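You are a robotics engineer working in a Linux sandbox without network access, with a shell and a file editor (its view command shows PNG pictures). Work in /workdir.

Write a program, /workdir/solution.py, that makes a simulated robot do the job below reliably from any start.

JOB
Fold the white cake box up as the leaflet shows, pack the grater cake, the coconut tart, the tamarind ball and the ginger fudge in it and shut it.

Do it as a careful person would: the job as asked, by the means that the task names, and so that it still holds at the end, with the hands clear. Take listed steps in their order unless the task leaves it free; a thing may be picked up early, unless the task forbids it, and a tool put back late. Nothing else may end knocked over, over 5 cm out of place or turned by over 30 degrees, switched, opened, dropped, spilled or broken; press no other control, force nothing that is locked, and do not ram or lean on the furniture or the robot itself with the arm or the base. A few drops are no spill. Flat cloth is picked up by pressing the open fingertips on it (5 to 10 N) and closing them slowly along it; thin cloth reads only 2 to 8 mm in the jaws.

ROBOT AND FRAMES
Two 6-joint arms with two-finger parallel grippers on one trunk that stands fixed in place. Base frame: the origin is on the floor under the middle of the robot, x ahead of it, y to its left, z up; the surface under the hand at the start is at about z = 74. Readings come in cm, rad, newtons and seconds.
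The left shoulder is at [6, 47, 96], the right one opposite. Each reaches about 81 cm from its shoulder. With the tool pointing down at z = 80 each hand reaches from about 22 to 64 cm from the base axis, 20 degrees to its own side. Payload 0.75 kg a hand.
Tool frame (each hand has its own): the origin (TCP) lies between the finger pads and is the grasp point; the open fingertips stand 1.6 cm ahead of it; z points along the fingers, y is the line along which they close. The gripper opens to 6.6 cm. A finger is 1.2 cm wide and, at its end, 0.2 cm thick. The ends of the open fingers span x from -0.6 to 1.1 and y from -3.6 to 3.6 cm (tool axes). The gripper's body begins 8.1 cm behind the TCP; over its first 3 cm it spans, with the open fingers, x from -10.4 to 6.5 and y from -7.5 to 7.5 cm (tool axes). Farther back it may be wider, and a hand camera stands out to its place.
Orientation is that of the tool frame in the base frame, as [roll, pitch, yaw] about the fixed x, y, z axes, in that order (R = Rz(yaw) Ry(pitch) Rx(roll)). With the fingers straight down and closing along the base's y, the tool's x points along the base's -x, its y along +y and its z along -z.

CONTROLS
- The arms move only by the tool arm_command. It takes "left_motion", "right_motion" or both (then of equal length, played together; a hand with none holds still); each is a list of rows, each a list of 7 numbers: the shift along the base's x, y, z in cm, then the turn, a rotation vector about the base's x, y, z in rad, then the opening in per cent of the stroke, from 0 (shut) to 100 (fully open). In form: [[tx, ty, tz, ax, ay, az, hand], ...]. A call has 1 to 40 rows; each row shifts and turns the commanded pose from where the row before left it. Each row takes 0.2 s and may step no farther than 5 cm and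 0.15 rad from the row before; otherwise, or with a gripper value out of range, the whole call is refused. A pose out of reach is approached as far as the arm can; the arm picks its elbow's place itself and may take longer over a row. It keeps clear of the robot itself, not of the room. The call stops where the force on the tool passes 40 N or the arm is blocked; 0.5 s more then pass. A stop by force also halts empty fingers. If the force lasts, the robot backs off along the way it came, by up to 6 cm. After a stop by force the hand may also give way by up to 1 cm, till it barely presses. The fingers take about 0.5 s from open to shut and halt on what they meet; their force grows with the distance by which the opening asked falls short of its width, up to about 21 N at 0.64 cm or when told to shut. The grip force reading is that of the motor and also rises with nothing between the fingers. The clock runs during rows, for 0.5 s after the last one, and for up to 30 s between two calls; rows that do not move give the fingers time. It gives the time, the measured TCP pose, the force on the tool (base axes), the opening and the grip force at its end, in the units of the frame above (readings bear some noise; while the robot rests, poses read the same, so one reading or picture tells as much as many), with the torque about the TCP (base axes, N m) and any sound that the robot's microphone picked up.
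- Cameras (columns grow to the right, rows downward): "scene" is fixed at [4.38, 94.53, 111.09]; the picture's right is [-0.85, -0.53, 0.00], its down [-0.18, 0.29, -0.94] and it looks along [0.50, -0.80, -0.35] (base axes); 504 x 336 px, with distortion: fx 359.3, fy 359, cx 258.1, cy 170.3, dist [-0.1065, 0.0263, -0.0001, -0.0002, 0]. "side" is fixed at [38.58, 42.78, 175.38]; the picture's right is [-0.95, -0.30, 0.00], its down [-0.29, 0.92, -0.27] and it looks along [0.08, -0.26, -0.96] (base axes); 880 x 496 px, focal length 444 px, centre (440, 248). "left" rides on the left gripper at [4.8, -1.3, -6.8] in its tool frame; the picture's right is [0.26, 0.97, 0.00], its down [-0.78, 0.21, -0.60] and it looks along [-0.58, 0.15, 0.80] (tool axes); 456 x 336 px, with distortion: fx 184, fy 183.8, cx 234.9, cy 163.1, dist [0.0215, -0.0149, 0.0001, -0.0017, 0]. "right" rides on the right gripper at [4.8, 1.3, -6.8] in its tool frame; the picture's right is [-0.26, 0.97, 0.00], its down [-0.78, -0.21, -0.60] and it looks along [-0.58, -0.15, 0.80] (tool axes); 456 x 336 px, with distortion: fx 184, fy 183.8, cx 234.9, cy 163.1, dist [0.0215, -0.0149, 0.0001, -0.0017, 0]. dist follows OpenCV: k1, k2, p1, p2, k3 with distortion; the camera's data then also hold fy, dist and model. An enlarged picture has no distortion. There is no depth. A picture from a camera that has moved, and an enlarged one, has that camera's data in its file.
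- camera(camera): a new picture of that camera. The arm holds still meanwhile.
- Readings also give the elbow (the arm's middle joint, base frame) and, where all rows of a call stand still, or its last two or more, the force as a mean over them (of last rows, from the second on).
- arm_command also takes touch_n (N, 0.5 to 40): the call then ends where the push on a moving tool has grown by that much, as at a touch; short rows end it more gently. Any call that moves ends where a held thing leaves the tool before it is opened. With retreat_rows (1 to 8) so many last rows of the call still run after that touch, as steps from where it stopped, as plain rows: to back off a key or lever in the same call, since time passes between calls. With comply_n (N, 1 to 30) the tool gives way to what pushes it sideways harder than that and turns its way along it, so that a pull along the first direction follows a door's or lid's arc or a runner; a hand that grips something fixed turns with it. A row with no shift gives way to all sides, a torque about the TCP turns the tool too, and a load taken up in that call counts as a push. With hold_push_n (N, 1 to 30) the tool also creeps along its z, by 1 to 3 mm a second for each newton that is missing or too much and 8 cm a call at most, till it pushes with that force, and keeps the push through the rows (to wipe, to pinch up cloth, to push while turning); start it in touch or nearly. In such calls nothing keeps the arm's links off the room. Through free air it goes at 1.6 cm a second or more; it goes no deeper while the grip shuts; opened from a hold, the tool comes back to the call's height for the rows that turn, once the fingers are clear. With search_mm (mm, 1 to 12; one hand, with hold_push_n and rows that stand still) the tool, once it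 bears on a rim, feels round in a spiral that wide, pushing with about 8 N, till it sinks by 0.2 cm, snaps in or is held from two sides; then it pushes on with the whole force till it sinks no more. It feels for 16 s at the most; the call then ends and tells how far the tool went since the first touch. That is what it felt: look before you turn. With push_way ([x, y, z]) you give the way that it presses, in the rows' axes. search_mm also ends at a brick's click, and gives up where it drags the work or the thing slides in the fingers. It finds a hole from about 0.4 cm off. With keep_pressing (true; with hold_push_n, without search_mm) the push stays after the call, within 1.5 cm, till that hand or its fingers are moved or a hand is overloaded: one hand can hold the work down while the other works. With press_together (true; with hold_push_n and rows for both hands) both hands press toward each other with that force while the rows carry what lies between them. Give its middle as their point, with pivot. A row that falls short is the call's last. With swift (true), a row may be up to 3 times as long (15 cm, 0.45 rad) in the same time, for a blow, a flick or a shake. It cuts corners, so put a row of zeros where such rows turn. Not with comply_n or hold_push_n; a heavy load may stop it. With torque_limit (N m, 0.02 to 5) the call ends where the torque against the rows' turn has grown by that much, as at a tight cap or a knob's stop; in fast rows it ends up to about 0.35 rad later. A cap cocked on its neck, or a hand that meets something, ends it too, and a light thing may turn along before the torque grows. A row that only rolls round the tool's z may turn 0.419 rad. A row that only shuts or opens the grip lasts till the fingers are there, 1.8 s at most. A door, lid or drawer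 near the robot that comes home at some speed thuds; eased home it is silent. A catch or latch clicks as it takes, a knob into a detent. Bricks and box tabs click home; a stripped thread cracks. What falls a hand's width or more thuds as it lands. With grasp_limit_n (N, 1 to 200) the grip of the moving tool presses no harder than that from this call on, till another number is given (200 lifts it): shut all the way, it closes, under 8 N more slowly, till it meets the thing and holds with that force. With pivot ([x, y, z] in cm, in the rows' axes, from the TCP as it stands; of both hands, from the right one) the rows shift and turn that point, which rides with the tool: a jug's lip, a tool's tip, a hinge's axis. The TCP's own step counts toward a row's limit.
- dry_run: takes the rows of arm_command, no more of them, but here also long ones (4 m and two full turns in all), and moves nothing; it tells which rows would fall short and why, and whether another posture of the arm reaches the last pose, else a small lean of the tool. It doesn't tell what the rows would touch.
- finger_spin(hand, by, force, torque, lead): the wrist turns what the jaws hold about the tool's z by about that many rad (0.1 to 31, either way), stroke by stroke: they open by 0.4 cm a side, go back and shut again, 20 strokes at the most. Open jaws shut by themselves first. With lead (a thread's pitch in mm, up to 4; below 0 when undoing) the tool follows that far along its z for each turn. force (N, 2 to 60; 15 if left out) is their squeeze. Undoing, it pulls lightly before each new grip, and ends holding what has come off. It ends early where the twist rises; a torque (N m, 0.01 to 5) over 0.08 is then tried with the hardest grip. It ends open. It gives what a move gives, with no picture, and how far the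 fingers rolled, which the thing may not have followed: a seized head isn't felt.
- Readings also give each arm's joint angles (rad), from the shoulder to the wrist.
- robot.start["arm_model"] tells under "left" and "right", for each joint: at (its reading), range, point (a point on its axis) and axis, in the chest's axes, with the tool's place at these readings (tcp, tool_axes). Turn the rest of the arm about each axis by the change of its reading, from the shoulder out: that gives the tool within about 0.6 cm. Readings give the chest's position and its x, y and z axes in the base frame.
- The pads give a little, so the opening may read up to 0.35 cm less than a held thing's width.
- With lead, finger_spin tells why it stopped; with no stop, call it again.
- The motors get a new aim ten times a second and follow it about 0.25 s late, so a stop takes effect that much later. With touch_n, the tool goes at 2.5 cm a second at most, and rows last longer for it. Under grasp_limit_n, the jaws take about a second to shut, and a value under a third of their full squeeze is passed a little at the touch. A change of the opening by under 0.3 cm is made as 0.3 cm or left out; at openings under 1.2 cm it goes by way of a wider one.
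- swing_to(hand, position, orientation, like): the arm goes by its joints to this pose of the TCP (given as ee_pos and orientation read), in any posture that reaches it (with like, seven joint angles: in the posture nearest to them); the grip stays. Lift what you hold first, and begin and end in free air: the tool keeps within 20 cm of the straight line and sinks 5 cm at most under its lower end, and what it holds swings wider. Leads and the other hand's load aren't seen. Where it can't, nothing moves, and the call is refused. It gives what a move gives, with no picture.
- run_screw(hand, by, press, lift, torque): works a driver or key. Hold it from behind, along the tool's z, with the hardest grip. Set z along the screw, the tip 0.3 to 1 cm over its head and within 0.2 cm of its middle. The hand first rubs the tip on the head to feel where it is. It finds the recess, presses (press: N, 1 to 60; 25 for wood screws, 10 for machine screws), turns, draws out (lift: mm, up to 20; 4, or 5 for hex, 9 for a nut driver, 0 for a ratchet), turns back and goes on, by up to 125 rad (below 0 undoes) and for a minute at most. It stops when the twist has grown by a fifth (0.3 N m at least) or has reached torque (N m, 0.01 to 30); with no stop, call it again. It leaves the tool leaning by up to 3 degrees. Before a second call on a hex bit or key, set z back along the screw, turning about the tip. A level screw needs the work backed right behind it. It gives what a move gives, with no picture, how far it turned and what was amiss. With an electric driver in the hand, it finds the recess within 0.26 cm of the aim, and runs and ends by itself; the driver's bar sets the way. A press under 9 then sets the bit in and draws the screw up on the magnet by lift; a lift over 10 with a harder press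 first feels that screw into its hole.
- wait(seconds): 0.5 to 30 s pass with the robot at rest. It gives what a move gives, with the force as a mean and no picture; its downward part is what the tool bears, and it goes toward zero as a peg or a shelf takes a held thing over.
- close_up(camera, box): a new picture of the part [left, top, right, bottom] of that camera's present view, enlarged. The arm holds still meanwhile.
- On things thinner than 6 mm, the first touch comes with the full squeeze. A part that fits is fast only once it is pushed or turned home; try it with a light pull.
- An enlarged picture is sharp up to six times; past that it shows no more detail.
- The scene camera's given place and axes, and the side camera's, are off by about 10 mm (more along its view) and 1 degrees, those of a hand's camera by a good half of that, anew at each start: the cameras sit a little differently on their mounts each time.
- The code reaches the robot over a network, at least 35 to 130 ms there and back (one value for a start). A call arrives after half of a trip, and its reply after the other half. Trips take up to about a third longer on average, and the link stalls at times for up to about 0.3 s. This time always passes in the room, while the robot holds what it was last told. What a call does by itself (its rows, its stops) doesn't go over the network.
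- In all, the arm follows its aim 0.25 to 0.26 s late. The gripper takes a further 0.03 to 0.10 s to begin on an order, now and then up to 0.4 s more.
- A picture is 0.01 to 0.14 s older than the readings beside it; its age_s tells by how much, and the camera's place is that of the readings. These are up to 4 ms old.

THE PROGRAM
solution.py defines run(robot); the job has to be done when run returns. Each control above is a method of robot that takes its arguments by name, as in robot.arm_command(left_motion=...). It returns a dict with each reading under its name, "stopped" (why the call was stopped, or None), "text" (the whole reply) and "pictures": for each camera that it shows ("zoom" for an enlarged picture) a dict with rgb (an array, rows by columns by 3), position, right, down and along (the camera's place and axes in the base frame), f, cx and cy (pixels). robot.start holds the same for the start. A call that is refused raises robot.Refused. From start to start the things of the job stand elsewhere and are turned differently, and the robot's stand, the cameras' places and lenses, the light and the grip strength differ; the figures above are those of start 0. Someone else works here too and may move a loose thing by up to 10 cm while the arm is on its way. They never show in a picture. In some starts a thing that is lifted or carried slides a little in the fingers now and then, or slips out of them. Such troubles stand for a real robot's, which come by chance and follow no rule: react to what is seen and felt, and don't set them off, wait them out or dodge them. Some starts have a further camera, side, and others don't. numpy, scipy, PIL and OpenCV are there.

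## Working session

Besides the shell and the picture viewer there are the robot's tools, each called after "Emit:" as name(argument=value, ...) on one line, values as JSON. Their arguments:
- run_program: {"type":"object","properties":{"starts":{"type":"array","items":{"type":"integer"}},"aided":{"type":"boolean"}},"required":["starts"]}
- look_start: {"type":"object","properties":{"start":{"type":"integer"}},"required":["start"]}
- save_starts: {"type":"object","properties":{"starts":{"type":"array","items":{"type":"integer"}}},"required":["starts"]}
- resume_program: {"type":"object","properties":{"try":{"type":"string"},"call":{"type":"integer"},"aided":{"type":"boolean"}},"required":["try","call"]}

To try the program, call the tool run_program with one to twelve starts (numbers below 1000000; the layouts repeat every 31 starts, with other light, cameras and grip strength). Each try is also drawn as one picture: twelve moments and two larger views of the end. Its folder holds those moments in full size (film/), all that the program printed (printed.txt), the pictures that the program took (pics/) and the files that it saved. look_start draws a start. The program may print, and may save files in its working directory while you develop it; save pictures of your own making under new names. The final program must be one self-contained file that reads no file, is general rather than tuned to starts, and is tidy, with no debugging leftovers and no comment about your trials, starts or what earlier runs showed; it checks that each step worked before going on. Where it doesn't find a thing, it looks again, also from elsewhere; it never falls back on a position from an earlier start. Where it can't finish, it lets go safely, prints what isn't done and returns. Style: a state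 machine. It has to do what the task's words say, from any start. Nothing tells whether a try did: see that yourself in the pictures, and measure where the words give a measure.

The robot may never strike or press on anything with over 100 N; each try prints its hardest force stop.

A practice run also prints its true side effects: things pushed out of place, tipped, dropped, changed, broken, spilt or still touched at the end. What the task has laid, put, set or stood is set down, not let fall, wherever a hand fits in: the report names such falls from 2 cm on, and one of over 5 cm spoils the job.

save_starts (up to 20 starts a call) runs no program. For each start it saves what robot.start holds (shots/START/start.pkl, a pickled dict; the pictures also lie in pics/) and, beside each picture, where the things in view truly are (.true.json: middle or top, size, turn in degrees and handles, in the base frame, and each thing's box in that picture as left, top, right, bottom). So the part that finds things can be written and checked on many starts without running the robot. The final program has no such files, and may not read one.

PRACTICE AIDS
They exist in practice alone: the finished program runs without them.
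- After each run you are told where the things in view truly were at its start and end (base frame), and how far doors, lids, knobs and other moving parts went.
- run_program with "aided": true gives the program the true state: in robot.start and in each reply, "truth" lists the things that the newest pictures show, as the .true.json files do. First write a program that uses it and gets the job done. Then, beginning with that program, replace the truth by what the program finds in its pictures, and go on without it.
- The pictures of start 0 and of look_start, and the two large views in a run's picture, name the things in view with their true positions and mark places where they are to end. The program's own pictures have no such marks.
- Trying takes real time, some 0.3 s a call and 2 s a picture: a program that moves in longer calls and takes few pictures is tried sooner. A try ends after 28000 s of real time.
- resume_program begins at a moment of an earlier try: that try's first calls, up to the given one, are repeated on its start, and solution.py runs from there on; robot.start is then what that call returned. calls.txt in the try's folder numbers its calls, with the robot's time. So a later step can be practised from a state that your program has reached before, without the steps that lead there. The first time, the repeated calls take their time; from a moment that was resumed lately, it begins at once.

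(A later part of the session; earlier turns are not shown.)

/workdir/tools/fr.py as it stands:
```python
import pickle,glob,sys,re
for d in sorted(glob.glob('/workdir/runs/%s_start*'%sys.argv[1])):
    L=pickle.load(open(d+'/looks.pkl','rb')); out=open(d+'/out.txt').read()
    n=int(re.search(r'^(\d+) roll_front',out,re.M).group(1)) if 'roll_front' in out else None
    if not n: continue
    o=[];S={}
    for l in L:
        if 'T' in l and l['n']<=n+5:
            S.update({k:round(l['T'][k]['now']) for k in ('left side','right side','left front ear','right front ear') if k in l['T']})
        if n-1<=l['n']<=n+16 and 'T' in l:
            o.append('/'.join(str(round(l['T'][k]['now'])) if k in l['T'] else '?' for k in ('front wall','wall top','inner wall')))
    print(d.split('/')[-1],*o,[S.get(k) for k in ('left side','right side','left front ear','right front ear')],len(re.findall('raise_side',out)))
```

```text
truly, at the start (base frame, cm): white cake box middle [47.6, 32.9, 74.1], turned 6.0 degrees; grater cake middle [52.3, -2.8, 75.5], turned 180.0 degrees; white cake box inside top [47.6, 33.1, 74.3], turned 6.0 degrees; coconut tart middle [44.4, -2.2, 75.4], turned 176.0 degrees; tamarind ball middle [51.7, -11.2, 75.7], turned 176.0 degrees; ginger fudge middle [43.7, -10.6, 75.4], turned -104.0 degrees; cracked valve middle [37.0, -58.0, 75.0], turned -90.0 degrees; new valve middle [45.0, -67.0, 75.0], turned -90.0 degrees; white cake box left front ear middle [38.3, 20.5, 74.1], turned to -0.0 degrees (shut 90.0, open 0.0); white cake box left side middle [37.0, 31.7, 74.1], turned to 0.0 degrees (shut 90.0, open 0.0); white cake box front wall middle [48.8, 21.9, 74.1], turned to -0.0 degrees (shut 90.0, open 0.0); white cake box wall top middle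 [49.2, 19.1, 74.1], turned to -0.0 degrees (shut 90.0, open 0.0); white cake box inner wall middle [49.5, 16.4, 74.1], turned to 0.0 degrees (shut 90.0, open 0.0); pump piston middle [60.0, -75.0, 81.9], turned -90.0 degrees; white cake box left back ear middle [35.8, 42.7, 74.1], turned to 0.0 degrees (shut 90.0, open 0.0); white cake box back wall middle [46.3, 44.0, 74.1], turned to -0.0 degrees (shut 90.0, open 0.0)
truly, at the end (base frame, cm): white cake box middle [36.3, 7.2, 74.1], turned -15.0 degrees; grater cake middle [58.8, -8.7, 75.5], turned 180.0 degrees; white cake box inside top [36.3, 7.3, 74.3], turned -15.0 degrees; coconut tart middle [50.9, -8.1, 75.4], turned 176.0 degrees; tamarind ball middle [58.2, -17.1, 75.7], turned 176.0 degrees; ginger fudge middle [50.2, -16.5, 75.4], turned -104.0 degrees; white cake box lid flap middle [42.4, 30.0, 90.5], turned to 60.8 degrees (shut 90.0, open 0.0); white cake box left lid wing middle [33.7, 25.8, 84.3], turned to 102.8 degrees (shut 90.0, open 0.0); white cake box lid middle [41.0, 24.9, 82.8], turned to 9.6 degrees (shut 90.0, open 0.0); white cake box right lid wing middle [47.8, 22.0, 84.3], turned to 102.7 degrees (shut 90.0, open 0.0); white cake box wall top middle [34.1, -0.9, 79.1], turned to 90.5 degrees (shut 90.0, open 0.0); white cake box right front ear middle [39.2, -2.3, 76.6], turned to 89.6 degrees (shut 90.0, open 0.0); white cake box front wall middle [34.0, -1.2, 76.6], turned to 89.4 degrees (shut 90.0, open 0.0); white cake box inner wall middle [34.2, -0.5, 76.6], turned to 88.7 degrees (shut 90.0, open 0.0); white cake box left front ear middle [29.0, 0.5, 76.6], turned to 89.6 degrees (shut 90.0, open 0.0); white cake box left back ear middle [33.2, 16.8, 76.6], turned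 to 86.2 degrees (shut 90.0, open 0.0)
truly, parts that move: white cake box left front ear turns from 90 (shut) to 0 (open) degrees: -0 at the start, -29 to 157.3 on the way, 89.6 at the end; white cake box left side turns from 90 (shut) to 0 (open) degrees: 0 at the start, 0 to 148.6 on the way, 89.5 at the end; white cake box front wall turns from 90 (shut) to 0 (open) degrees: -0 at the start, -5 to 91.3 on the way, 89.4 at the end; white cake box wall top turns from 90 (shut) to 0 (open) degrees: -0 at the start, -6.4 to 97.6 on the way, 90.5 at the end; white cake box inner wall turns from 90 (shut) to 0 (open) degrees: 0 at the start, -11.1 to 102 on the way, 88.7 at the end; white cake box left back ear turns from 90 (shut) to 0 (open) degrees: 0 at the start, -29.6 to 157 on the way, 86.2 at the end; white cake box back wall turns from 90 (shut) to 0 (open) degrees: -0 at the start, -2.8 to 89.8 on the way, 35.6 at the end; white cake box right front ear turns from 90 (shut) to 0 (open) degrees: -0 at the start, -20.6 to 156.9 on the way, 89.6 at the end

start 152: the program ran to its end; ended at 1044 s after 618 calls; force stops 0; side effects: none; picture: runs/209_start152/film.png
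truly, at the start (base frame, cm): white cake box middle [45.6, 29.1, 74.1], turned -19.0 degrees; grater cake middle [45.0, -1.0, 75.5], turned -108.0 degrees; white cake box inside top [45.7, 29.2, 74.3], turned -19.0 degrees; coconut tart middle [42.0, -8.5, 75.4], turned -112.0 degrees; tamarind ball middle [52.8, -4.2, 75.7], turned -112.0 degrees; ginger fudge middle [49.8, -11.6, 75.4], turned -32.0 degrees; white cake box front wall middle [42.0, 18.5, 74.1], turned to -0.0 degrees (shut 90.0, open 0.0); white cake box left front ear middle [31.9, 21.9, 74.1], turned to -0.0 degrees (shut 90.0, open 0.0); white cake box wall top middle [41.1, 15.9, 74.1], turned to -0.0 degrees (shut 90.0, open 0.0); white cake box inner wall middle [40.2, 13.3, 74.1], turned to 0.0 degrees (shut 90.0, open 0.0); cooling tray middle [47.4, -6.3, 74.6], turned -112.0 degrees; white cake box left side middle [35.6, 32.5, 74.1], turned to 0.0 degrees (shut 90.0, open 0.0); white cake box right front ear middle [52.0, 15.0, 74.1], turned to -0.0 degrees (shut 90.0, open 0.0); white cake box right side middle [55.7, 25.6, 74.1], turned to 0.0 degrees (shut 90.0, open 0.0); white cake box left back ear middle [39.2, 43.0, 74.1], turned to 0.0 degrees (shut 90.0, open 0.0); white cake box back wall middle [49.2, 39.6, 74.1], turned to -0.0 degrees (shut 90.0, open 0.0)
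truly, at the end (base frame, cm): white cake box middle [36.6, 17.5, 74.1], turned -12.0 degrees; grater cake middle [40.1, 19.5, 75.4], turned -102.0 degrees; white cake box inside top [36.7, 17.7, 74.3], turned -12.0 degrees; coconut tart middle [33.1, 15.1, 75.3], turned -83.0 degrees; tamarind ball middle [39.1, 13.7, 75.6], turned -83.0 degrees; ginger fudge middle [34.1, 20.4, 75.3], turned 79.0 degrees; white cake box left back ear middle [33.0, 26.8, 76.6], turned to 89.4 degrees (shut 90.0, open 0.0); white cake box back wall middle [38.4, 26.1, 76.6], turned to 87.6 degrees (shut 90.0, open 0.0); white cake box right back ear middle [43.6, 24.6, 76.6], turned to 89.4 degrees (shut 90.0, open 0.0); white cake box lid middle [36.8, 18.2, 78.7], turned to 94.7 degrees (shut 90.0, open 0.0); cooling tray middle [47.1, -6.8, 74.6], turned -111.0 degrees; white cake box left lid wing middle [29.6, 19.4, 76.8], turned to 101.9 degrees (shut 90.0, open 0.0); white cake box left side middle [28.6, 19.1, 76.6], turned to 89.6 degrees (shut 90.0, open 0.0); white cake box right lid wing middle [43.9, 16.5, 76.8], turned to 101.1 degrees (shut 90.0, open 0.0); white cake box right side middle [44.6, 15.8, 76.6], turned to 89.6 degrees (shut 90.0, open 0.0); white cake box wall top middle [35.0, 9.3, 79.1], turned to 87.3 degrees (shut 90.0, open 0.0)
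truly, parts that move: white cake box front wall turns from 90 (shut) to 0 (open) degrees: -0 at the start, -2.1 to 91.1 on the way, 89.4 at the end; white cake box left front ear turns from 90 (shut) to 0 (open) degrees: -0 at the start, -28.6 to 156.3 on the way, 89.6 at the end; white cake box wall top turns from 90 (shut) to 0 (open) degrees: -0 at the start, -5.1 to 96.1 on the way, 87.3 at the end; white cake box inner wall turns from 90 (shut) to 0 (open) degrees: 0 at the start, -10.8 to 109 on the way, 91.9 at the end; white cake box left side turns from 90 (shut) to 0 (open) degrees: 0 at the start, 0 to 148.5 on the way, 89.6 at the end; white cake box right front ear turns from 90 (shut) to 0 (open) degrees: -0 at the start, -25.5 to 159.6 on the way, 89.6 at the end; white cake box right side turns from 90 (shut) to 0 (open) degrees: 0 at the start, 0 to 147.1 on the way, 89.6 at the end; white cake box left back ear turns from 90 (shut) to 0 (open) degrees: 0 at the start, -29.2 to 156.6 on the way, 89.4 at the end

start 153: the program ran to its end; ended at 1015 s after 597 calls; force stops 0; side effects: none; picture: runs/209_start153/film.png
truly, at the start (base frame, cm): white cake box middle [51.1, 35.1, 74.1], turned -6.0 degrees; grater cake middle [54.3, -12.4, 75.5], turned 119.0 degrees; white cake box inside top [51.1, 35.3, 74.3], turned -6.0 degrees; coconut tart middle [51.0, -5.1, 75.4], turned 115.0 degrees; tamarind ball middle [46.7, -15.9, 75.7], turned 115.0 degrees; ginger fudge middle [43.4, -8.7, 75.4], turned -165.0 degrees; cooling tray middle [48.9, -10.5, 74.6], turned 115.0 degrees; white cake box left side middle [40.5, 36.2, 74.1], turned to 0.0 degrees (shut 90.0, open 0.0); white cake box left front ear middle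 [39.4, 25.0, 74.1], turned to -0.0 degrees (shut 90.0, open 0.0); white cake box front wall middle [49.9, 24.0, 74.1], turned to -0.0 degrees (shut 90.0, open 0.0); white cake box left back ear middle [41.7, 47.2, 74.1], turned to 0.0 degrees (shut 90.0, open 0.0); white cake box back wall middle [52.2, 46.2, 74.1], turned to -0.0 degrees (shut 90.0, open 0.0); white cake box wall top middle [49.6, 21.3, 74.1], turned to -0.0 degrees (shut 90.0, open 0.0); white cake box inner wall middle [49.3, 18.5, 74.1], turned to 0.0 degrees (shut 90.0, open 0.0); white cake box right side middle [61.6, 34.0, 74.1], turned to 0.0 degrees (shut 90.0, open 0.0); white cake box right front ear middle [60.4, 22.8, 74.1], turned to -0.0 degrees (shut 90.0, open 0.0)
truly, at the end (base frame, cm): white cake box middle [36.9, 11.6, 74.1], turned -12.0 degrees; grater cake middle [40.2, 12.7, 75.4], turned 168.0 degrees; white cake box inside top [36.9, 11.8, 74.3], turned -12.0 degrees; coconut tart middle [33.2, 9.3, 75.3], turned 142.0 degrees; tamarind ball middle [39.4, 8.0, 75.6], turned 141.0 degrees; ginger fudge middle [34.3, 14.8, 75.3], turned -102.0 degrees; white cake box left back ear middle [33.4, 20.9, 76.6], turned to 89.4 degrees (shut 90.0, open 0.0); cooling tray middle [48.0, -8.4, 74.6], turned 115.0 degrees; white cake box wall top middle [35.1, 3.4, 79.1], turned to 87.7 degrees (shut 90.0, open 0.0); white cake box back wall middle [38.8, 20.2, 76.6], turned to 87.6 degrees (shut 90.0, open 0.0); white cake box right front ear middle [40.3, 2.3, 76.6], turned to 89.6 degrees (shut 90.0, open 0.0); white cake box front wall middle [35.1, 3.1, 76.6], turned to 89.4 degrees (shut 90.0, open 0.0); white cake box inner wall middle [35.2, 3.8, 76.7], turned to 91.5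 degrees (shut 90.0, open 0.0); white cake box lid flap middle [35.3, 4.2, 76.4], turned to 85.0 degrees (shut 90.0, open 0.0); white cake box right back ear middle [44.0, 18.6, 76.6], turned to 89.4 degrees (shut 90.0, open 0.0); white cake box left front ear middle [30.0, 4.5, 76.6], turned to 89.6 degrees (shut 90.0, open 0.0)
truly, parts that move: white cake box left side turns from 90 (shut) to 0 (open) degrees: 0 at the start, 0 to 145.4 on the way, 89.6 at the end; white cake box left front ear turns from 90 (shut) to 0 (open) degrees: -0 at the start, -20.9 to 157.2 on the way, 89.6 at the end; white cake box front wall turns from 90 (shut) to 0 (open) degrees: -0 at the start, -4.4 to 92.9 on the way, 89.4 at the end; white cake box left back ear turns from 90 (shut) to 0 (open) degrees: 0 at the start, -21.2 to 158 on the way, 89.4 at the end; white cake box back wall turns from 90 (shut) to 0 (open) degrees: -0 at the start, -2.7 to 90.5 on the way, 87.6 at the end; white cake box wall top turns from 90 (shut) to 0 (open) degrees: -0 at the start, -6.4 to 98.1 on the way, 87.7 at the end; white cake box inner wall turns from 90 (shut) to 0 (open) degrees: 0 at the start, -13.2 to 109 on the way, 91.5 at the end; white cake box right side turns from 90 (shut) to 0 (open) degrees: 0 at the start, 0 to 144.6 on the way, 89.6 at the end

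start 154: the program ran to its end; ended at 1013 s after 619 calls; force stops 0; side effects: none; picture: runs/209_start154/film.png
truly, at the start (base frame, cm): white cake box middle [40.9, 25.5, 74.1], turned -13.0 degrees; grater cake middle [49.4, -16.2, 75.5], turned 69.0 degrees; white cake box inside top [40.9, 25.7, 74.3], turned -13.0 degrees; coconut tart middle [52.8, -8.9, 75.4], turned 65.0 degrees; tamarind ball middle [41.8, -12.6, 75.7], turned 65.0 degrees; ginger fudge middle [45.2, -5.3, 75.4], turned 145.0 degrees; cooling tray middle [47.3, -10.7, 74.6], turned 65.0 degrees; white cake box front wall middle [38.5, 14.7, 74.1], turned to -0.0 degrees (shut 90.0, open 0.0); white cake box wall top middle [37.9, 11.9, 74.1], turned to -0.0 degrees (shut 90.0, open 0.0); white cake box left front ear middle [28.1, 16.8, 74.1], turned to -0.0 degrees (shut 90.0, open 0.0); white cake box left side middle [30.5, 27.8, 74.1], turned to 0.0 degrees (shut 90.0, open 0.0); white cake box inner wall middle [37.3, 9.3, 74.1], turned to 0.0 degrees (shut 90.0, open 0.0); white cake box right front ear middle [48.8, 12.2, 74.1], turned to -0.0 degrees (shut 90.0, open 0.0); white cake box right side middle [51.2, 23.2, 74.1], turned to 0.0 degrees (shut 90.0, open 0.0); white cake box back wall middle [43.3, 36.4, 74.1], turned to -0.0 degrees (shut 90.0, open 0.0); white cake box left back ear middle [32.9, 38.6, 74.1], turned to 0.0 degrees (shut 90.0, open 0.0)
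truly, at the end (base frame, cm): white cake box middle [36.5, 14.4, 74.1], turned -12.0 degrees; grater cake middle [39.9, 15.6, 75.4], turned 77.0 degrees; coconut tart middle [32.7, 12.2, 75.3], turned 92.0 degrees; tamarind ball middle [38.7, 10.2, 75.6], turned 91.0 degrees; ginger fudge middle [33.9, 18.1, 75.3], turned -102.0 degrees; white cake box left back ear middle [33.0, 23.7, 76.6], turned to 89.4 degrees (shut 90.0, open 0.0); white cake box back wall middle [38.3, 23.0, 76.6], turned to 87.6 degrees (shut 90.0, open 0.0); cooling tray middle [47.3, -10.5, 74.6], turned 65.0 degrees; white cake box right back ear middle [43.5, 21.4, 76.6], turned to 89.4 degrees (shut 90.0, open 0.0); white cake box lid middle [36.6, 15.1, 78.7], turned to 94.7 degrees (shut 90.0, open 0.0); white cake box left lid wing middle [29.4, 16.4, 76.8], turned to 101.8 degrees (shut 90.0, open 0.0); white cake box left side middle [28.5, 16.1, 76.6], turned to 89.9 degrees (shut 90.0, open 0.0); white cake box wall top middle [34.7, 6.3, 79.1], turned to 86.5 degrees (shut 90.0, open 0.0); white cake box front wall middle [34.6, 5.9, 76.6], turned to 89.4 degrees (shut 90.0, open 0.0); white cake box inner wall middle [34.8, 6.6, 76.7], turned to 92.7 degrees (shut 90.0, open 0.0); white cake box lid flap middle [34.9, 7.1, 76.4], turned to 85.0 degrees (shut 90.0, open 0.0)
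truly, parts that move: white cake box front wall turns from 90 (shut) to 0 (open) degrees: -0 at the start, -6.1 to 91.1 on the way, 89.4 at the end; white cake box wall top turns from 90 (shut) to 0 (open) degrees: -0 at the start, -4.1 to 97.4 on the way, 86.5 at the end; white cake box left front ear turns from 90 (shut) to 0 (open) degrees: -0 at the start, -69 to 157.7 on the way, 89.6 at the end; white cake box left side turns from 90 (shut) to 0 (open) degrees: 0 at the start, 0 to 159.9 on the way, 89.9 at the end; white cake box inner wall turns from 90 (shut) to 0 (open) degrees: 0 at the start, -12.7 to 107.4 on the way, 92.7 at the end; white cake box right front ear turns from 90 (shut) to 0 (open) degrees: -0 at the start, -27.8 to 156.3 on the way, 89.6 at the end; white cake box right side turns from 90 (shut) to 0 (open) degrees: 0 at the start, 0 to 148.2 on the way, 89.8 at the end; white cake box back wall turns from 90 (shut) to 0 (open) degrees: -0 at the start, -2.7 to 90.6 on the way, 87.6 at the end

start 129: the program ran to its end; ended at 1173 s after 722 calls; force stops 0; side effects: none; picture: runs/209_start129/film.png
truly, at the start (base frame, cm): white cake box middle [53.5, 33.5, 74.1], turned 160.0 degrees; grater cake middle [57.3, -8.4, 75.5], turned -126.0 degrees; white cake box inside top [53.5, 33.4, 74.3], turned 160.0 degrees; coconut tart middle [52.2, -14.6, 75.4], turned -130.0 degrees; tamarind ball middle [63.7, -13.8, 75.7], turned -130.0 degrees; ginger fudge middle [58.6, -19.9, 75.4], turned -50.0 degrees; cracked valve middle [37.0, -63.0, 75.0], turned -90.0 degrees; new valve middle [45.0, -72.0, 75.0], turned -90.0 degrees; white cake box right lid wing middle [37.0, 16.0, 74.1], turned to 0.0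 degrees (shut 90.0, open 0.0); pump piston middle [60.0, -80.0, 81.9], turned -90.0 degrees; white cake box right back ear middle [39.8, 26.7, 74.1], turned to 0.0 degrees (shut 90.0, open 0.0); white cake box lid middle [46.1, 13.1, 74.1], turned to 0.0 degrees (shut 90.0, open 0.0); white cake box lid flap middle [42.7, 3.5, 74.1], turned to 0.0 degrees (shut 90.0, open 0.0); pump head plate middle [38.0, -97.0, 74.6], turned -90.0 degrees; white cake box back wall middle [49.7, 23.0, 74.1], turned to -0.0 degrees (shut 90.0, open 0.0); white cake box left lid wing middle [55.0, 9.5, 74.1], turned to 0.0 degrees (shut 90.0, open 0.0)
truly, at the end (base frame, cm): white cake box middle [37.3, 12.1, 74.1], turned -12.0 degrees; grater cake middle [40.9, 13.7, 75.4], turned -103.0 degrees; white cake box inside top [37.3, 12.3, 74.3], turned -12.0 degrees; coconut tart middle [33.7, 9.5, 75.3], turned -104.0 degrees; tamarind ball middle [39.8, 8.3, 75.6], turned -73.0 degrees; ginger fudge middle [35.0, 15.7, 75.3], turned -12.0 degrees; white cake box left back ear middle [33.8, 21.4, 76.6], turned to 89.5 degrees (shut 90.0, open 0.0); white cake box back wall middle [39.2, 20.7, 76.6], turned to 87.6 degrees (shut 90.0, open 0.0); white cake box wall top middle [35.5, 4.0, 79.1], turned to 88.6 degrees (shut 90.0, open 0.0); white cake box right front ear middle [40.5, 2.9, 76.5], turned to 89.6 degrees (shut 90.0, open 0.0); white cake box front wall middle [35.4, 3.6, 76.6], turned to 89.4 degrees (shut 90.0, open 0.0); white cake box inner wall middle [35.6, 4.3, 76.7], turned to 90.6 degrees (shut 90.0, open 0.0); white cake box right back ear middle [44.3, 19.1, 76.5], turned to 89.5 degrees (shut 90.0, open 0.0); white cake box lid flap middle [35.7, 4.8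, 76.4], turned to 85.0 degrees (shut 90.0, open 0.0); white cake box left front ear middle [30.4, 5.1, 76.6], turned to 89.6 degrees (shut 90.0, open 0.0); white cake box lid middle [37.4, 12.8, 78.7], turned to 94.7 degrees (shut 90.0, open 0.0)
truly, parts that move: white cake box right lid wing turns from 90 (shut) to 0 (open) degrees: 0 at the start, 0 to 172 on the way, 101.9 at the end; white cake box right back ear turns from 90 (shut) to 0 (open) degrees: 0 at the start, -70.1 to 160.1 on the way, 89.5 at the end; white cake box lid turns from 90 (shut) to 0 (open) degrees: 0 at the start, -0.1 to 94.7 on the way, 94.7 at the end; white cake box lid flap turns from 90 (shut) to 0 (open) degrees: 0 at the start, -0.1 to 121.1 on the way, 85 at the end; white cake box back wall turns from 90 (shut) to 0 (open) degrees: -0 at the start, -2.7 to 90.5 on the way, 87.6 at the end; white cake box left lid wing turns from 90 (shut) to 0 (open) degrees: 0 at the start, 0 to 156 on the way, 91.7 at the end; white cake box right side turns from 90 (shut) to 0 (open) degrees: 0 at the start, 0 to 160.1 on the way, 91.3 at the end; white cake box left back ear turns from 90 (shut) to 0 (open) degrees: 0 at the start, -27.2 to 158.2 on the way, 89.5 at the end

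start 125: the program ran to its end; ended at 1065 s after 624 calls; force stops 1, the hardest at 40 N; side effects: none; picture: runs/209_start125/film.png
truly, at the start (base frame, cm): white cake box middle [51.3, 27.0, 74.1], turned 15.0 degrees; grater cake middle [50.0, -5.6, 75.5], turned 148.0 degrees; white cake box inside top [51.2, 27.2, 74.3], turned 15.0 degrees; coconut tart middle [43.5, -0.9, 75.4], turned 144.0 degrees; tamarind ball middle [45.1, -12.4, 75.7], turned 144.0 degrees; ginger fudge middle [38.6, -7.7, 75.4], turned -136.0 degrees; white cake box back wall middle [48.4, 37.8, 74.1], turned to -0.0 degrees (shut 90.0, open 0.0); white cake box left back ear middle [38.2, 35.0, 74.1], turned to 0.0 degrees (shut 90.0, open 0.0); white cake box left side middle [41.0, 24.3, 74.1], turned to 0.0 degrees (shut 90.0, open 0.0); white cake box lid middle [45.6, 48.0, 74.1], turned to 0.0 degrees (shut 90.0, open 0.0); cooling tray middle [44.3, -6.7, 74.6], turned 144.0 degrees; white cake box left lid wing middle [36.3, 45.8, 74.1], turned to 0.0 degrees (shut 90.0, open 0.0); white cake box right back ear middle [58.6, 40.5, 74.1], turned to 0.0 degrees (shut 90.0, open 0.0); white cake box right side middle [61.5, 29.8, 74.1], turned to 0.0 degrees (shut 90.0, open 0.0); white cake box right lid wing middle [54.8, 50.8, 74.1], turned to 0.0 degrees (shut 90.0, open 0.0); white cake box front wall middle [54.2, 16.3, 74.1], turned to -0.0 degrees (shut 90.0, open 0.0)
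truly, at the end (base frame, cm): white cake box middle [36.3, 18.5, 74.1], turned -11.0 degrees; grater cake middle [40.0, 20.3, 75.4], turned 168.0 degrees; white cake box inside top [36.3, 18.7, 74.3], turned -11.0 degrees; coconut tart middle [32.8, 16.1, 75.3], turned 175.0 degrees; tamarind ball middle [39.0, 15.3, 75.6], turned 171.0 degrees; ginger fudge middle [34.0, 22.3, 75.3], turned -102.0 degrees; white cake box left back ear middle [32.6, 27.8, 76.6], turned to 89.4 degrees (shut 90.0, open 0.0); white cake box back wall middle [38.0, 27.1, 76.6], turned to 87.6 degrees (shut 90.0, open 0.0); white cake box right back ear middle [43.2, 25.6, 76.6], turned to 89.4 degrees (shut 90.0, open 0.0); cooling tray middle [44.4, -6.5, 74.6], turned 143.0 degrees; white cake box lid middle [36.4, 19.2, 78.7], turned to 94.7 degrees (shut 90.0, open 0.0); white cake box left lid wing middle [29.2, 20.4, 76.8], turned to 102.0 degrees (shut 90.0, open 0.0); white cake box left side middle [28.3, 20.2, 76.6], turned to 90.1 degrees (shut 90.0, open 0.0); white cake box right lid wing middle [43.5, 17.5, 76.8], turned to 101.7 degrees (shut 90.0, open 0.0); white cake box right side middle [44.3, 16.9, 76.6], turned to 90.0 degrees (shut 90.0, open 0.0); white cake box wall top middle [34.6, 10.4, 79.1], turned to 84.3 degrees (shut 90.0, open 0.0)
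truly, parts that move: white cake box back wall turns from 90 (shut) to 0 (open) degrees: -0 at the start, -2.9 to 90.5 on the way, 87.6 at the end; white cake box left back ear turns from 90 (shut) to 0 (open) degrees: 0 at the start, -70.9 to 158.4 on the way, 89.4 at the end; white cake box left side turns from 90 (shut) to 0 (open) degrees: 0 at the start, 0 to 160.2 on the way, 90.1 at the end; white cake box lid turns from 90 (shut) to 0 (open) degrees: 0 at the start, -5.8 to 94.7 on the way, 94.7 at the end; white cake box left lid wing turns from 90 (shut) to 0 (open) degrees: 0 at the start, 0 to 172 on the way, 102 at the end; white cake box right back ear turns from 90 (shut) to 0 (open) degrees: 0 at the start, -31.2 to 159.8 on the way, 89.4 at the end; white cake box right side turns from 90 (shut) to 0 (open) degrees: 0 at the start, 0 to 149 on the way, 90 at the end; white cake box right lid wing turns from 90 (shut) to 0 (open) degrees: 0 at the start, 0 to 171.7 on the way, 101.7 at the end

start 135: the program ran to its end; ended at 1144 s after 775 calls; force stops 6, the hardest at 40 N; side effects: none; picture: runs/209_start135/film.png
truly, at the start (base frame, cm): white cake box middle [51.6, 41.8, 74.1], turned 10.0 degrees; grater cake middle [42.9, -8.3, 75.5], turned -16.0 degrees; white cake box inside top [51.5, 42.0, 74.3], turned 10.0 degrees; coconut tart middle [50.4, -11.1, 75.4], turned -20.0 degrees; tamarind ball middle [45.8, -0.5, 75.7], turned -20.0 degrees; ginger fudge middle [53.3, -3.2, 75.4], turned 60.0 degrees; cooling tray middle [48.1, -5.8, 74.6], turned -20.0 degrees; white cake box left front ear middle [43.1, 28.9, 74.1], turned to -0.0 degrees (shut 90.0, open 0.0); white cake box left side middle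 [41.1, 40.0, 74.1], turned to 0.0 degrees (shut 90.0, open 0.0); white cake box front wall middle [53.5, 30.9, 74.1], turned to -0.0 degrees (shut 90.0, open 0.0); white cake box wall top middle [54.0, 28.1, 74.1], turned to -0.0 degrees (shut 90.0, open 0.0); white cake box inner wall middle [54.4, 25.4, 74.1], turned to 0.0 degrees (shut 90.0, open 0.0); white cake box left back ear middle [39.2, 50.9, 74.1], turned to 0.0 degrees (shut 90.0, open 0.0); white cake box back wall middle [49.6, 52.8, 74.1], turned to -0.0 degrees (shut 90.0, open 0.0); white cake box right front ear middle [63.9, 32.6, 74.1], turned to -0.0 degrees (shut 90.0, open 0.0); white cake box right side middle [62.0, 43.7, 74.1], turned to 0.0 degrees (shut 90.0, open 0.0)
truly, at the end (base frame, cm): white cake box middle [36.5, 17.9, 74.1], turned -12.0 degrees; white cake box inside top [36.5, 18.1, 74.3], turned -12.0 degrees; white cake box left back ear middle [33.0, 27.3, 76.6], turned to 89.4 degrees (shut 90.0, open 0.0); white cake box back wall middle [38.4, 26.5, 76.6], turned to 87.6 degrees (shut 90.0, open 0.0); white cake box lid middle [36.7, 18.6, 78.7], turned to 94.7 degrees (shut 90.0, open 0.0); white cake box left lid wing middle [29.5, 20.0, 76.8], turned to 102.0 degrees (shut 90.0, open 0.0); cooling tray middle [46.0, -6.6, 74.6], turned -19.0 degrees; white cake box left side middle [28.5, 19.7, 76.6], turned to 89.8 degrees (shut 90.0, open 0.0); white cake box right lid wing middle [43.7, 16.8, 76.8], turned to 101.9 degrees (shut 90.0, open 0.0); white cake box right side middle [44.5, 16.2, 76.6], turned to 89.6 degrees (shut 90.0, open 0.0); white cake box wall top middle [34.7, 9.8, 79.1], turned to 88.2 degrees (shut 90.0, open 0.0); white cake box lid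 flap middle [34.9, 10.6, 76.4], turned to 85.0 degrees (shut 90.0, open 0.0); white cake box inner wall middle [34.8, 10.2, 76.7], turned to 91.0 degrees (shut 90.0, open 0.0); white cake box right front ear middle [39.9, 8.7, 76.6], turned to 89.6 degrees (shut 90.0, open 0.0); white cake box front wall middle [34.7, 9.5, 76.6], turned to 89.4 degrees (shut 90.0, open 0.0); cracked valve middle [37.0, -53.0, 75.0], turned -90.0 degrees
truly, parts that move: white cake box left front ear turns from 90 (shut) to 0 (open) degrees: -0 at the start, -55.1 to 156 on the way, 89.6 at the end; white cake box left side turns from 90 (shut) to 0 (open) degrees: 0 at the start, 0 to 155.6 on the way, 89.8 at the end; white cake box front wall turns from 90 (shut) to 0 (open) degrees: -0 at the start, -5.3 to 91 on the way, 89.4 at the end; white cake box wall top turns from 90 (shut) to 0 (open) degrees: -0 at the start, -6.1 to 97.3 on the way, 88.2 at the end; white cake box inner wall turns from 90 (shut) to 0 (open) degrees: 0 at the start, -12.5 to 107.6 on the way, 91 at the end; white cake box left back ear turns from 90 (shut) to 0 (open) degrees: 0 at the start, -55.5 to 156.4 on the way, 89.4 at the end; white cake box back wall turns from 90 (shut) to 0 (open) degrees: -0 at the start, -2.7 to 90.5 on the way, 87.6 at the end; white cake box right front ear turns from 90 (shut) to 0 (open) degrees: -0 at the start, -21.9 to 158 on the way, 89.6 at the end

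start 144: the program ran to its end; ended at 1032 s after 702 calls; force stops 0; side effects: none; picture: runs/209_start144/film.png
truly, at the start (base frame, cm): white cake box middle [46.2, 29.8, 74.1], turned -17.0 degrees; grater cake middle [48.1, -5.2, 75.5], turned -138.0 degrees; white cake box inside top [46.3, 29.9, 74.3], turned -17.0 degrees; coconut tart middle [41.9, -10.1, 75.4], turned -142.0 degrees; tamarind ball middle [53.4, -11.7, 75.7], turned -142.0 degrees; ginger fudge middle [47.1, -16.7, 75.4], turned -62.0 degrees; white cake box left front ear middle [32.8, 22.2, 74.1], turned to -0.0 degrees (shut 90.0, open 0.0); white cake box left side middle [36.1, 32.9, 74.1], turned to 0.0 degrees (shut 90.0, open 0.0); cooling tray middle [47.6, -10.9, 74.6], turned -142.0 degrees; white cake box front wall middle [42.9, 19.2, 74.1], turned to -0.0 degrees (shut 90.0, open 0.0); white cake box wall top middle [42.1, 16.5, 74.1], turned to -0.0 degrees (shut 90.0, open 0.0); white cake box inner wall middle [41.3, 13.9, 74.1], turned to 0.0 degrees (shut 90.0, open 0.0); white cake box left back ear middle [39.4, 43.5, 74.1], turned to 0.0 degrees (shut 90.0, open 0.0); white cake box right front ear middle [53.0, 15.9, 74.1], turned to -0.0 degrees (shut 90.0, open 0.0); white cake box right side middle [56.4, 26.6, 74.1], turned to 0.0 degrees (shut 90.0, open 0.0); white cake box back wall middle [49.5, 40.4, 74.1], turned to -0.0 degrees (shut 90.0, open 0.0)
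truly, at the end (base frame, cm): white cake box middle [35.9, 12.5, 74.1], turned -13.0 degrees; white cake box inside top [35.9, 12.7, 74.3], turned -13.0 degrees; cooling tray middle [48.4, -10.8, 74.6], turned -141.0 degrees; white cake box back wall middle [37.9, 21.0, 76.6], turned to 87.6 degrees (shut 90.0, open 0.0); white cake box wall top middle [34.0, 4.4, 79.1], turned to 86.2 degrees (shut 90.0, open 0.0); white cake box front wall middle [33.9, 4.0, 76.6], turned to 89.4 degrees (shut 90.0, open 0.0); white cake box lid middle [36.0, 13.2, 78.7], turned to 94.7 degrees (shut 90.0, open 0.0); white cake box inner wall middle [34.1, 4.7, 76.7], turned to 93.0 degrees (shut 90.0, open 0.0); white cake box lid flap middle [34.2, 5.2, 76.4], turned to 85.0 degrees (shut 90.0, open 0.0); white cake box left lid wing middle [28.9, 14.6, 76.8], turned to 101.9 degrees (shut 90.0, open 0.0); white cake box left side middle [27.9, 14.3, 76.6], turned to 89.6 degrees (shut 90.0, open 0.0); white cake box right lid wing middle [43.1, 11.3, 76.8], turned to 101.7 degrees (shut 90.0, open 0.0); white cake box right side middle [43.8, 10.6, 76.6], turned to 89.6 degrees (shut 90.0, open 0.0); leaflet middle [75.1, 27.2, 87.3], turned -109.0 degrees
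truly, parts that move: white cake box left front ear turns from 90 (shut) to 0 (open) degrees: -0 at the start, -49 to 155.6 on the way, 89.6 at the end; white cake box left side turns from 90 (shut) to 0 (open) degrees: 0 at the start, 0 to 153.8 on the way, 89.6 at the end; white cake box front wall turns from 90 (shut) to 0 (open) degrees: -0 at the start, -4.1 to 91 on the way, 89.4 at the end; white cake box wall top turns from 90 (shut) to 0 (open) degrees: -0 at the start, -3.9 to 97.4 on the way, 86.2 at the end; white cake box inner wall turns from 90 (shut) to 0 (open) degrees: 0 at the start, -12.2 to 103.5 on the way, 93 at the end; white cake box left back ear turns from 90 (shut) to 0 (open) degrees: 0 at the start, -49.4 to 156.1 on the way, 89.5 at the end; white cake box right front ear turns from 90 (shut) to 0 (open) degrees: -0 at the start, -19.8 to 158.4 on the way, 89.6 at the end; white cake box right side turns from 90 (shut) to 0 (open) degrees: 0 at the start, 0 to 145.1 on the way, 89.6 at the end

start 138: the program ran to its end; ended at 1005 s after 590 calls; force stops 0; side effects: none; picture: runs/209_start138/film.png
truly, at the start (base frame, cm): white cake box middle [55.5, 33.6, 74.1], turned 9.0 degrees; grater cake middle [49.6, -5.7, 75.5], turned -141.0 degrees; white cake box inside top [55.5, 33.7, 74.3], turned 9.0 degrees; coconut tart middle [43.1, -10.3, 75.4], turned -145.0 degrees; tamarind ball middle [54.5, -12.5, 75.7], turned -145.0 degrees; ginger fudge middle [47.9, -17.2, 75.4], turned -65.0 degrees; cooling tray middle [48.8, -11.4, 74.6], turned -145.0 degrees; white cake box left front ear middle [46.8, 20.8, 74.1], turned to -0.0 degrees (shut 90.0, open 0.0); white cake box left side middle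 [45.0, 31.9, 74.1], turned to 0.0 degrees (shut 90.0, open 0.0); white cake box front wall middle [57.3, 22.6, 74.1], turned to -0.0 degrees (shut 90.0, open 0.0); white cake box wall top middle [57.7, 19.8, 74.1], turned to -0.0 degrees (shut 90.0, open 0.0); white cake box inner wall middle [58.1, 17.1, 74.1], turned to 0.0 degrees (shut 90.0, open 0.0); white cake box left back ear middle [43.3, 42.8, 74.1], turned to 0.0 degrees (shut 90.0, open 0.0); white cake box back wall middle [53.7, 44.6, 74.1], turned to -0.0 degrees (shut 90.0, open 0.0)
truly, at the end (base frame, cm): white cake box middle [36.1, 12.3, 74.1], turned -12.0 degrees; grater cake middle [39.6, 12.8, 75.4], turned -103.0 degrees; coconut tart middle [32.3, 9.7, 75.3], turned -114.0 degrees; tamarind ball middle [39.1, 8.9, 75.6], turned -116.0 degrees; ginger fudge middle [33.8, 16.4, 75.3], turned -102.0 degrees; cooling tray middle [48.7, -11.3, 74.6], turned -144.0 degrees; white cake box left back ear middle [32.5, 21.5, 76.6], turned to 89.4 degrees (shut 90.0, open 0.0); white cake box back wall middle [37.8, 20.8, 76.6], turned to 87.6 degrees (shut 90.0, open 0.0); white cake box wall top middle [34.4, 4.1, 79.1], turned to 83.5 degrees (shut 90.0, open 0.0); white cake box right back ear middle [43.1, 19.3, 76.6], turned to 89.4 degrees (shut 90.0, open 0.0); white cake box right front ear middle [39.5, 3.0, 76.6], turned to 89.6 degrees (shut 90.0, open 0.0); white cake box front wall middle [34.3, 3.8, 76.6], turned to 89.5 degrees (shut 90.0, open 0.0); white cake box inner wall middle [34.4, 4.5, 76.7], turned to 95.6 degrees (shut 90.0, open 0.0); white cake box lid middle [36.2, 13.0, 78.7], turned to 94.7 degrees (shut 90.0, open 0.0); white cake box lid flap middle [34.5, 4.9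, 76.4], turned to 85.0 degrees (shut 90.0, open 0.0); white cake box left lid wing middle [29.0, 14.2, 76.8], turned to 101.9 degrees (shut 90.0, open 0.0)
truly, parts that move: white cake box left front ear turns from 90 (shut) to 0 (open) degrees: -0 at the start, -42.1 to 156.7 on the way, 89.6 at the end; white cake box left side turns from 90 (shut) to 0 (open) degrees: 0 at the start, 0 to 151.9 on the way, 89.6 at the end; white cake box front wall turns from 90 (shut) to 0 (open) degrees: -0 at the start, -1.7 to 91 on the way, 89.5 at the end; white cake box wall top turns from 90 (shut) to 0 (open) degrees: -0 at the start, -12.3 to 97.3 on the way, 83.5 at the end; white cake box inner wall turns from 90 (shut) to 0 (open) degrees: 0 at the start, -28 to 99.5 on the way, 95.6 at the end; white cake box left back ear turns from 90 (shut) to 0 (open) degrees: 0 at the start, -42.6 to 155.6 on the way, 89.4 at the end; white cake box back wall turns from 90 (shut) to 0 (open) degrees: -0 at the start, -2.8 to 90.5 on the way, 87.6 at the end; white cake box left lid wing turns from 90 (shut) to 0 (open) degrees: 0 at the start, 0 to 172 on the way, 101.9 at the end
```

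```bash
cd /workdir && python3 tools/rep.py 12; python3 tools/fr.py 209 | cut -c1-40 | tr '\n' ';'
```

```text
209_start125 sv tray pl pl 70:lid=18/17 tf 124:Sr=92/89 148:Sl=96/94 172:El=87/87 188:Er=89/88 soft c 232:FEr=89/87 258:FEl=89/87 283:lf=50/47 304:roll=89/90 seat c 347:Wr=104/103 c 389:Wl=104/103 418:flap=70/61 back [raise_back: stopped in row 10 (right hand): the force on the tool passed its limit at 40 N (the readings are f] back c p p p p 555:chk c 572:shut=94/94 tray [The box is folded, packed and shut.]
209_start129 sv pl pl pl pl pl [place_blank: the left hand did not get to its pose] pl pl pl pl pl pl 165:lid=15/16 tf 217:Sr=85/85 242:Sr=95/94 263:Sl=88/88 287:El=86/87 301:Er=89/88 soft c 344:FEr=94/93 370:FEl=90/87 398:lf=49/46 421:roll=89/90 seat c 462:Wr=104/103 c 502:Wl=94/93 532:flap=67/59 back c p p [pack coconut tart: the coconut tart has been moved] seek p p p 668:chk c 685:shut=94/94 [The box is folded, packed and shut.]
209_start135 sv tray pl pl pl 92:lid=17/18 tf 148:Sr=86/87 176:Sl=93/92 203:El=86/86 219:Er=88/87 soft c 271:FEr=87/87 300:FEl=87/86 329:lf=48/46 353:roll=89/90 seat c 402:Wr [raise_wing right lid wing: stopped in row 34 (left hand): the force on the tool passed its limit at 40 N (the ] 418:Wr [raise_wing right lid wing: stopped in row 2 (left hand): the force on the tool passed its limit at 40 N (the r] 440:Wr [raise_wing right lid wing: stopped in row 2 (left hand): the force on the tool passed its limit at 40 N (the r] 463:Wr [raise_wing right lid wing: stopped in row 2 (left hand): the force on the tool passed its limit at 40 N (the r] 486:Wr=104/103 c 533:Wl=104/103 565:flap=62/61 back c p p p p 695:chk c 715:shut=95/95 tray [The box is folded, packed and shut.]
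209_start138 sv pl pl 52:lid=15/17 tf 101:Sr=89/89 126:Sl=91/90 150:El=86/86 164:Er=87/87 soft c 207:FEr=88/87 233:FEl=88/86 258:lf=48/47 281:roll=89/90 seat c 324:Wr=104/103 c 365:Wl=63/61 394:Wl=105/103 415:flap=59/61 back c p p p p 535:chk c 552:shut=95/94 [The box is folded, packed and shut.]
209_start144 sv tray pl pl 75:lid=17/17 tf 133:Sr=86/86 162:Sl=92/91 189:El=85/86 206:Er=88/88 soft c 257:FEr=80/87 286:FEr=93/92 315:FEl=87/86 344:lf=49/46 368:roll=89/90 seat c 418:Wr=104/103 c 464:Wl=104/103 496:flap=62/61 back c p p p p 623:chk c 642:shut=94/95 tray [The box is folded, packed and shut.]
209_start148 sv tray pl pl 70:lid=16/17 tf 121:Sr=87/88 145:Sl=90/89 171:El=85/86 187:Er=87/87 soft c 234:FEr=86/84 259:FEl=88/87 285:lf=49/47 307:roll=89/90 seat c 351:Wr=104/103 c 391:Wl=105/103 420:flap=64/61 back c p p p p 535:chk c 552:shut=94/95 tray [The box is folded, packed and shut.]
209_start149 sv tray pl pl 67:lid=16/17 tf 115:Sr=87/88 139:Sl=90/88 163:El=86/87 178:Er=87/87 soft c 222:FEr=85/84 248:FEl=88/86 273:lf=47/46 295:roll=89/90 seat c 338:Wr=104/103 c 379:Wl=104/103 409:flap=62/61 back c p p p p 526:chk c 543:shut=95/94 tray [The box is folded, packed and shut.]
209_start150 sv pl pl 53:lid=18/17 tf 100:Sr=90/88 124:Sl=93/92 150:El=87/86 165:Er=89/87 soft c 209:FEr=86/87 235:FEl=88/86 260:lf=52/47 282:roll=90/90 seat c 326:Wr=100/98 c 366:Wl=104/103 396:flap=76/62 back c p p p p 512:chk c 527:shut=95/94 [The box is folded, packed and shut.]
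209_start151 sv tray pl pl 72:lid=17/18 tf 121:Sr=86/86 146:Sl=90/88 170:El=86/86 185:Er=89/89 soft c 229:FEr=85/86 256:FEl=88/87 281:lf=50/47 302:roll=89/90 seat c 343:Wr=104/103 c 386:Wl=105/103 415:flap=61/61 back c p [pack grater cake: the right hand did not get through] seek p [pack grater cake: the right hand did not get through] seek p [pack grater cake: the right hand did not get through] seek p [pack grater cake: the right hand did not get through] seek p [pack grater cake: the right hand did not get through] seek p [pack grater cake: the right hand did not get through] seek p [Gave up at pack: the sweets are not all packed, the lid is not shut.]
209_start152 sv tray pl pl 68:lid=16/16 tf 116:Sr=88/88 141:Sl=90/88 165:El=86/86 180:Er=88/88 soft c 224:FEr=77/87 250:FEr=94/92 276:FEl=89/86 302:lf=53/47 323:roll=89/90 seat c 365:Wr=103/102 c 404:Wl=104/103 435:flap=63/61 back c p p p p 551:chk c 566:shut=94/94 tray [The box is folded, packed and shut.]
209_start153 sv tray pl pl 67:lid=16/17 tf 117:Sr=86/86 141:Sl=87/86 166:El=88/87 181:Er=89/88 soft c 225:FEr=88/88 250:FEl=88/87 275:lf=49/48 297:roll=89/90 seat c 341:Wr=104/103 c 382:Wl=104/103 411:flap=66/63 back c p p p p 528:chk c 544:shut=94/95 tray [The box is folded, packed and shut.]
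209_start154 sv tray pl pl 69:lid=16/17 tf 117:Sr=88/88 142:Sl=95/94 166:El=87/86 181:Er=89/89 soft c 225:FEr=88/86 251:FEl=88/87 277:lf=47/47 298:roll=89/90 seat c 340:Wr=62/62 370:Wr=98/103 c 403:Wl=105/103 432:flap=64/60 back c p p p p 549:chk c 566:shut=93/94 tray [The box is folded, packed and shut.]
209_start125 47/6/5 80/69/22 [91, 88, 88;209_start129 46/1/5 80/64/26 [88, 92, 87;209_start135 46/2/8 71/69/28 [89, 83, 86;209_start138 47/2/8 78/65/26 [89, 88, 86;209_start144 46/6/6 85/65/19 [89, 86, 86;209_start148 47/5/4 78/74/18 [88, 85, 87;209_start149 46/2/6 85/62/24 [87, 82, 86;209_start150 47/8/7 85/62/23 [90, 88, 87;209_start151 47/8/4 79/75/18 [88, 86, 87;209_start152 47/5/4 78/74/17 [88, 88, 86;209_start153 48/7/6 84/61/24 [82, 84, 87;209_start154 47/5/6 84/62/24 [90, 87, 87;
```

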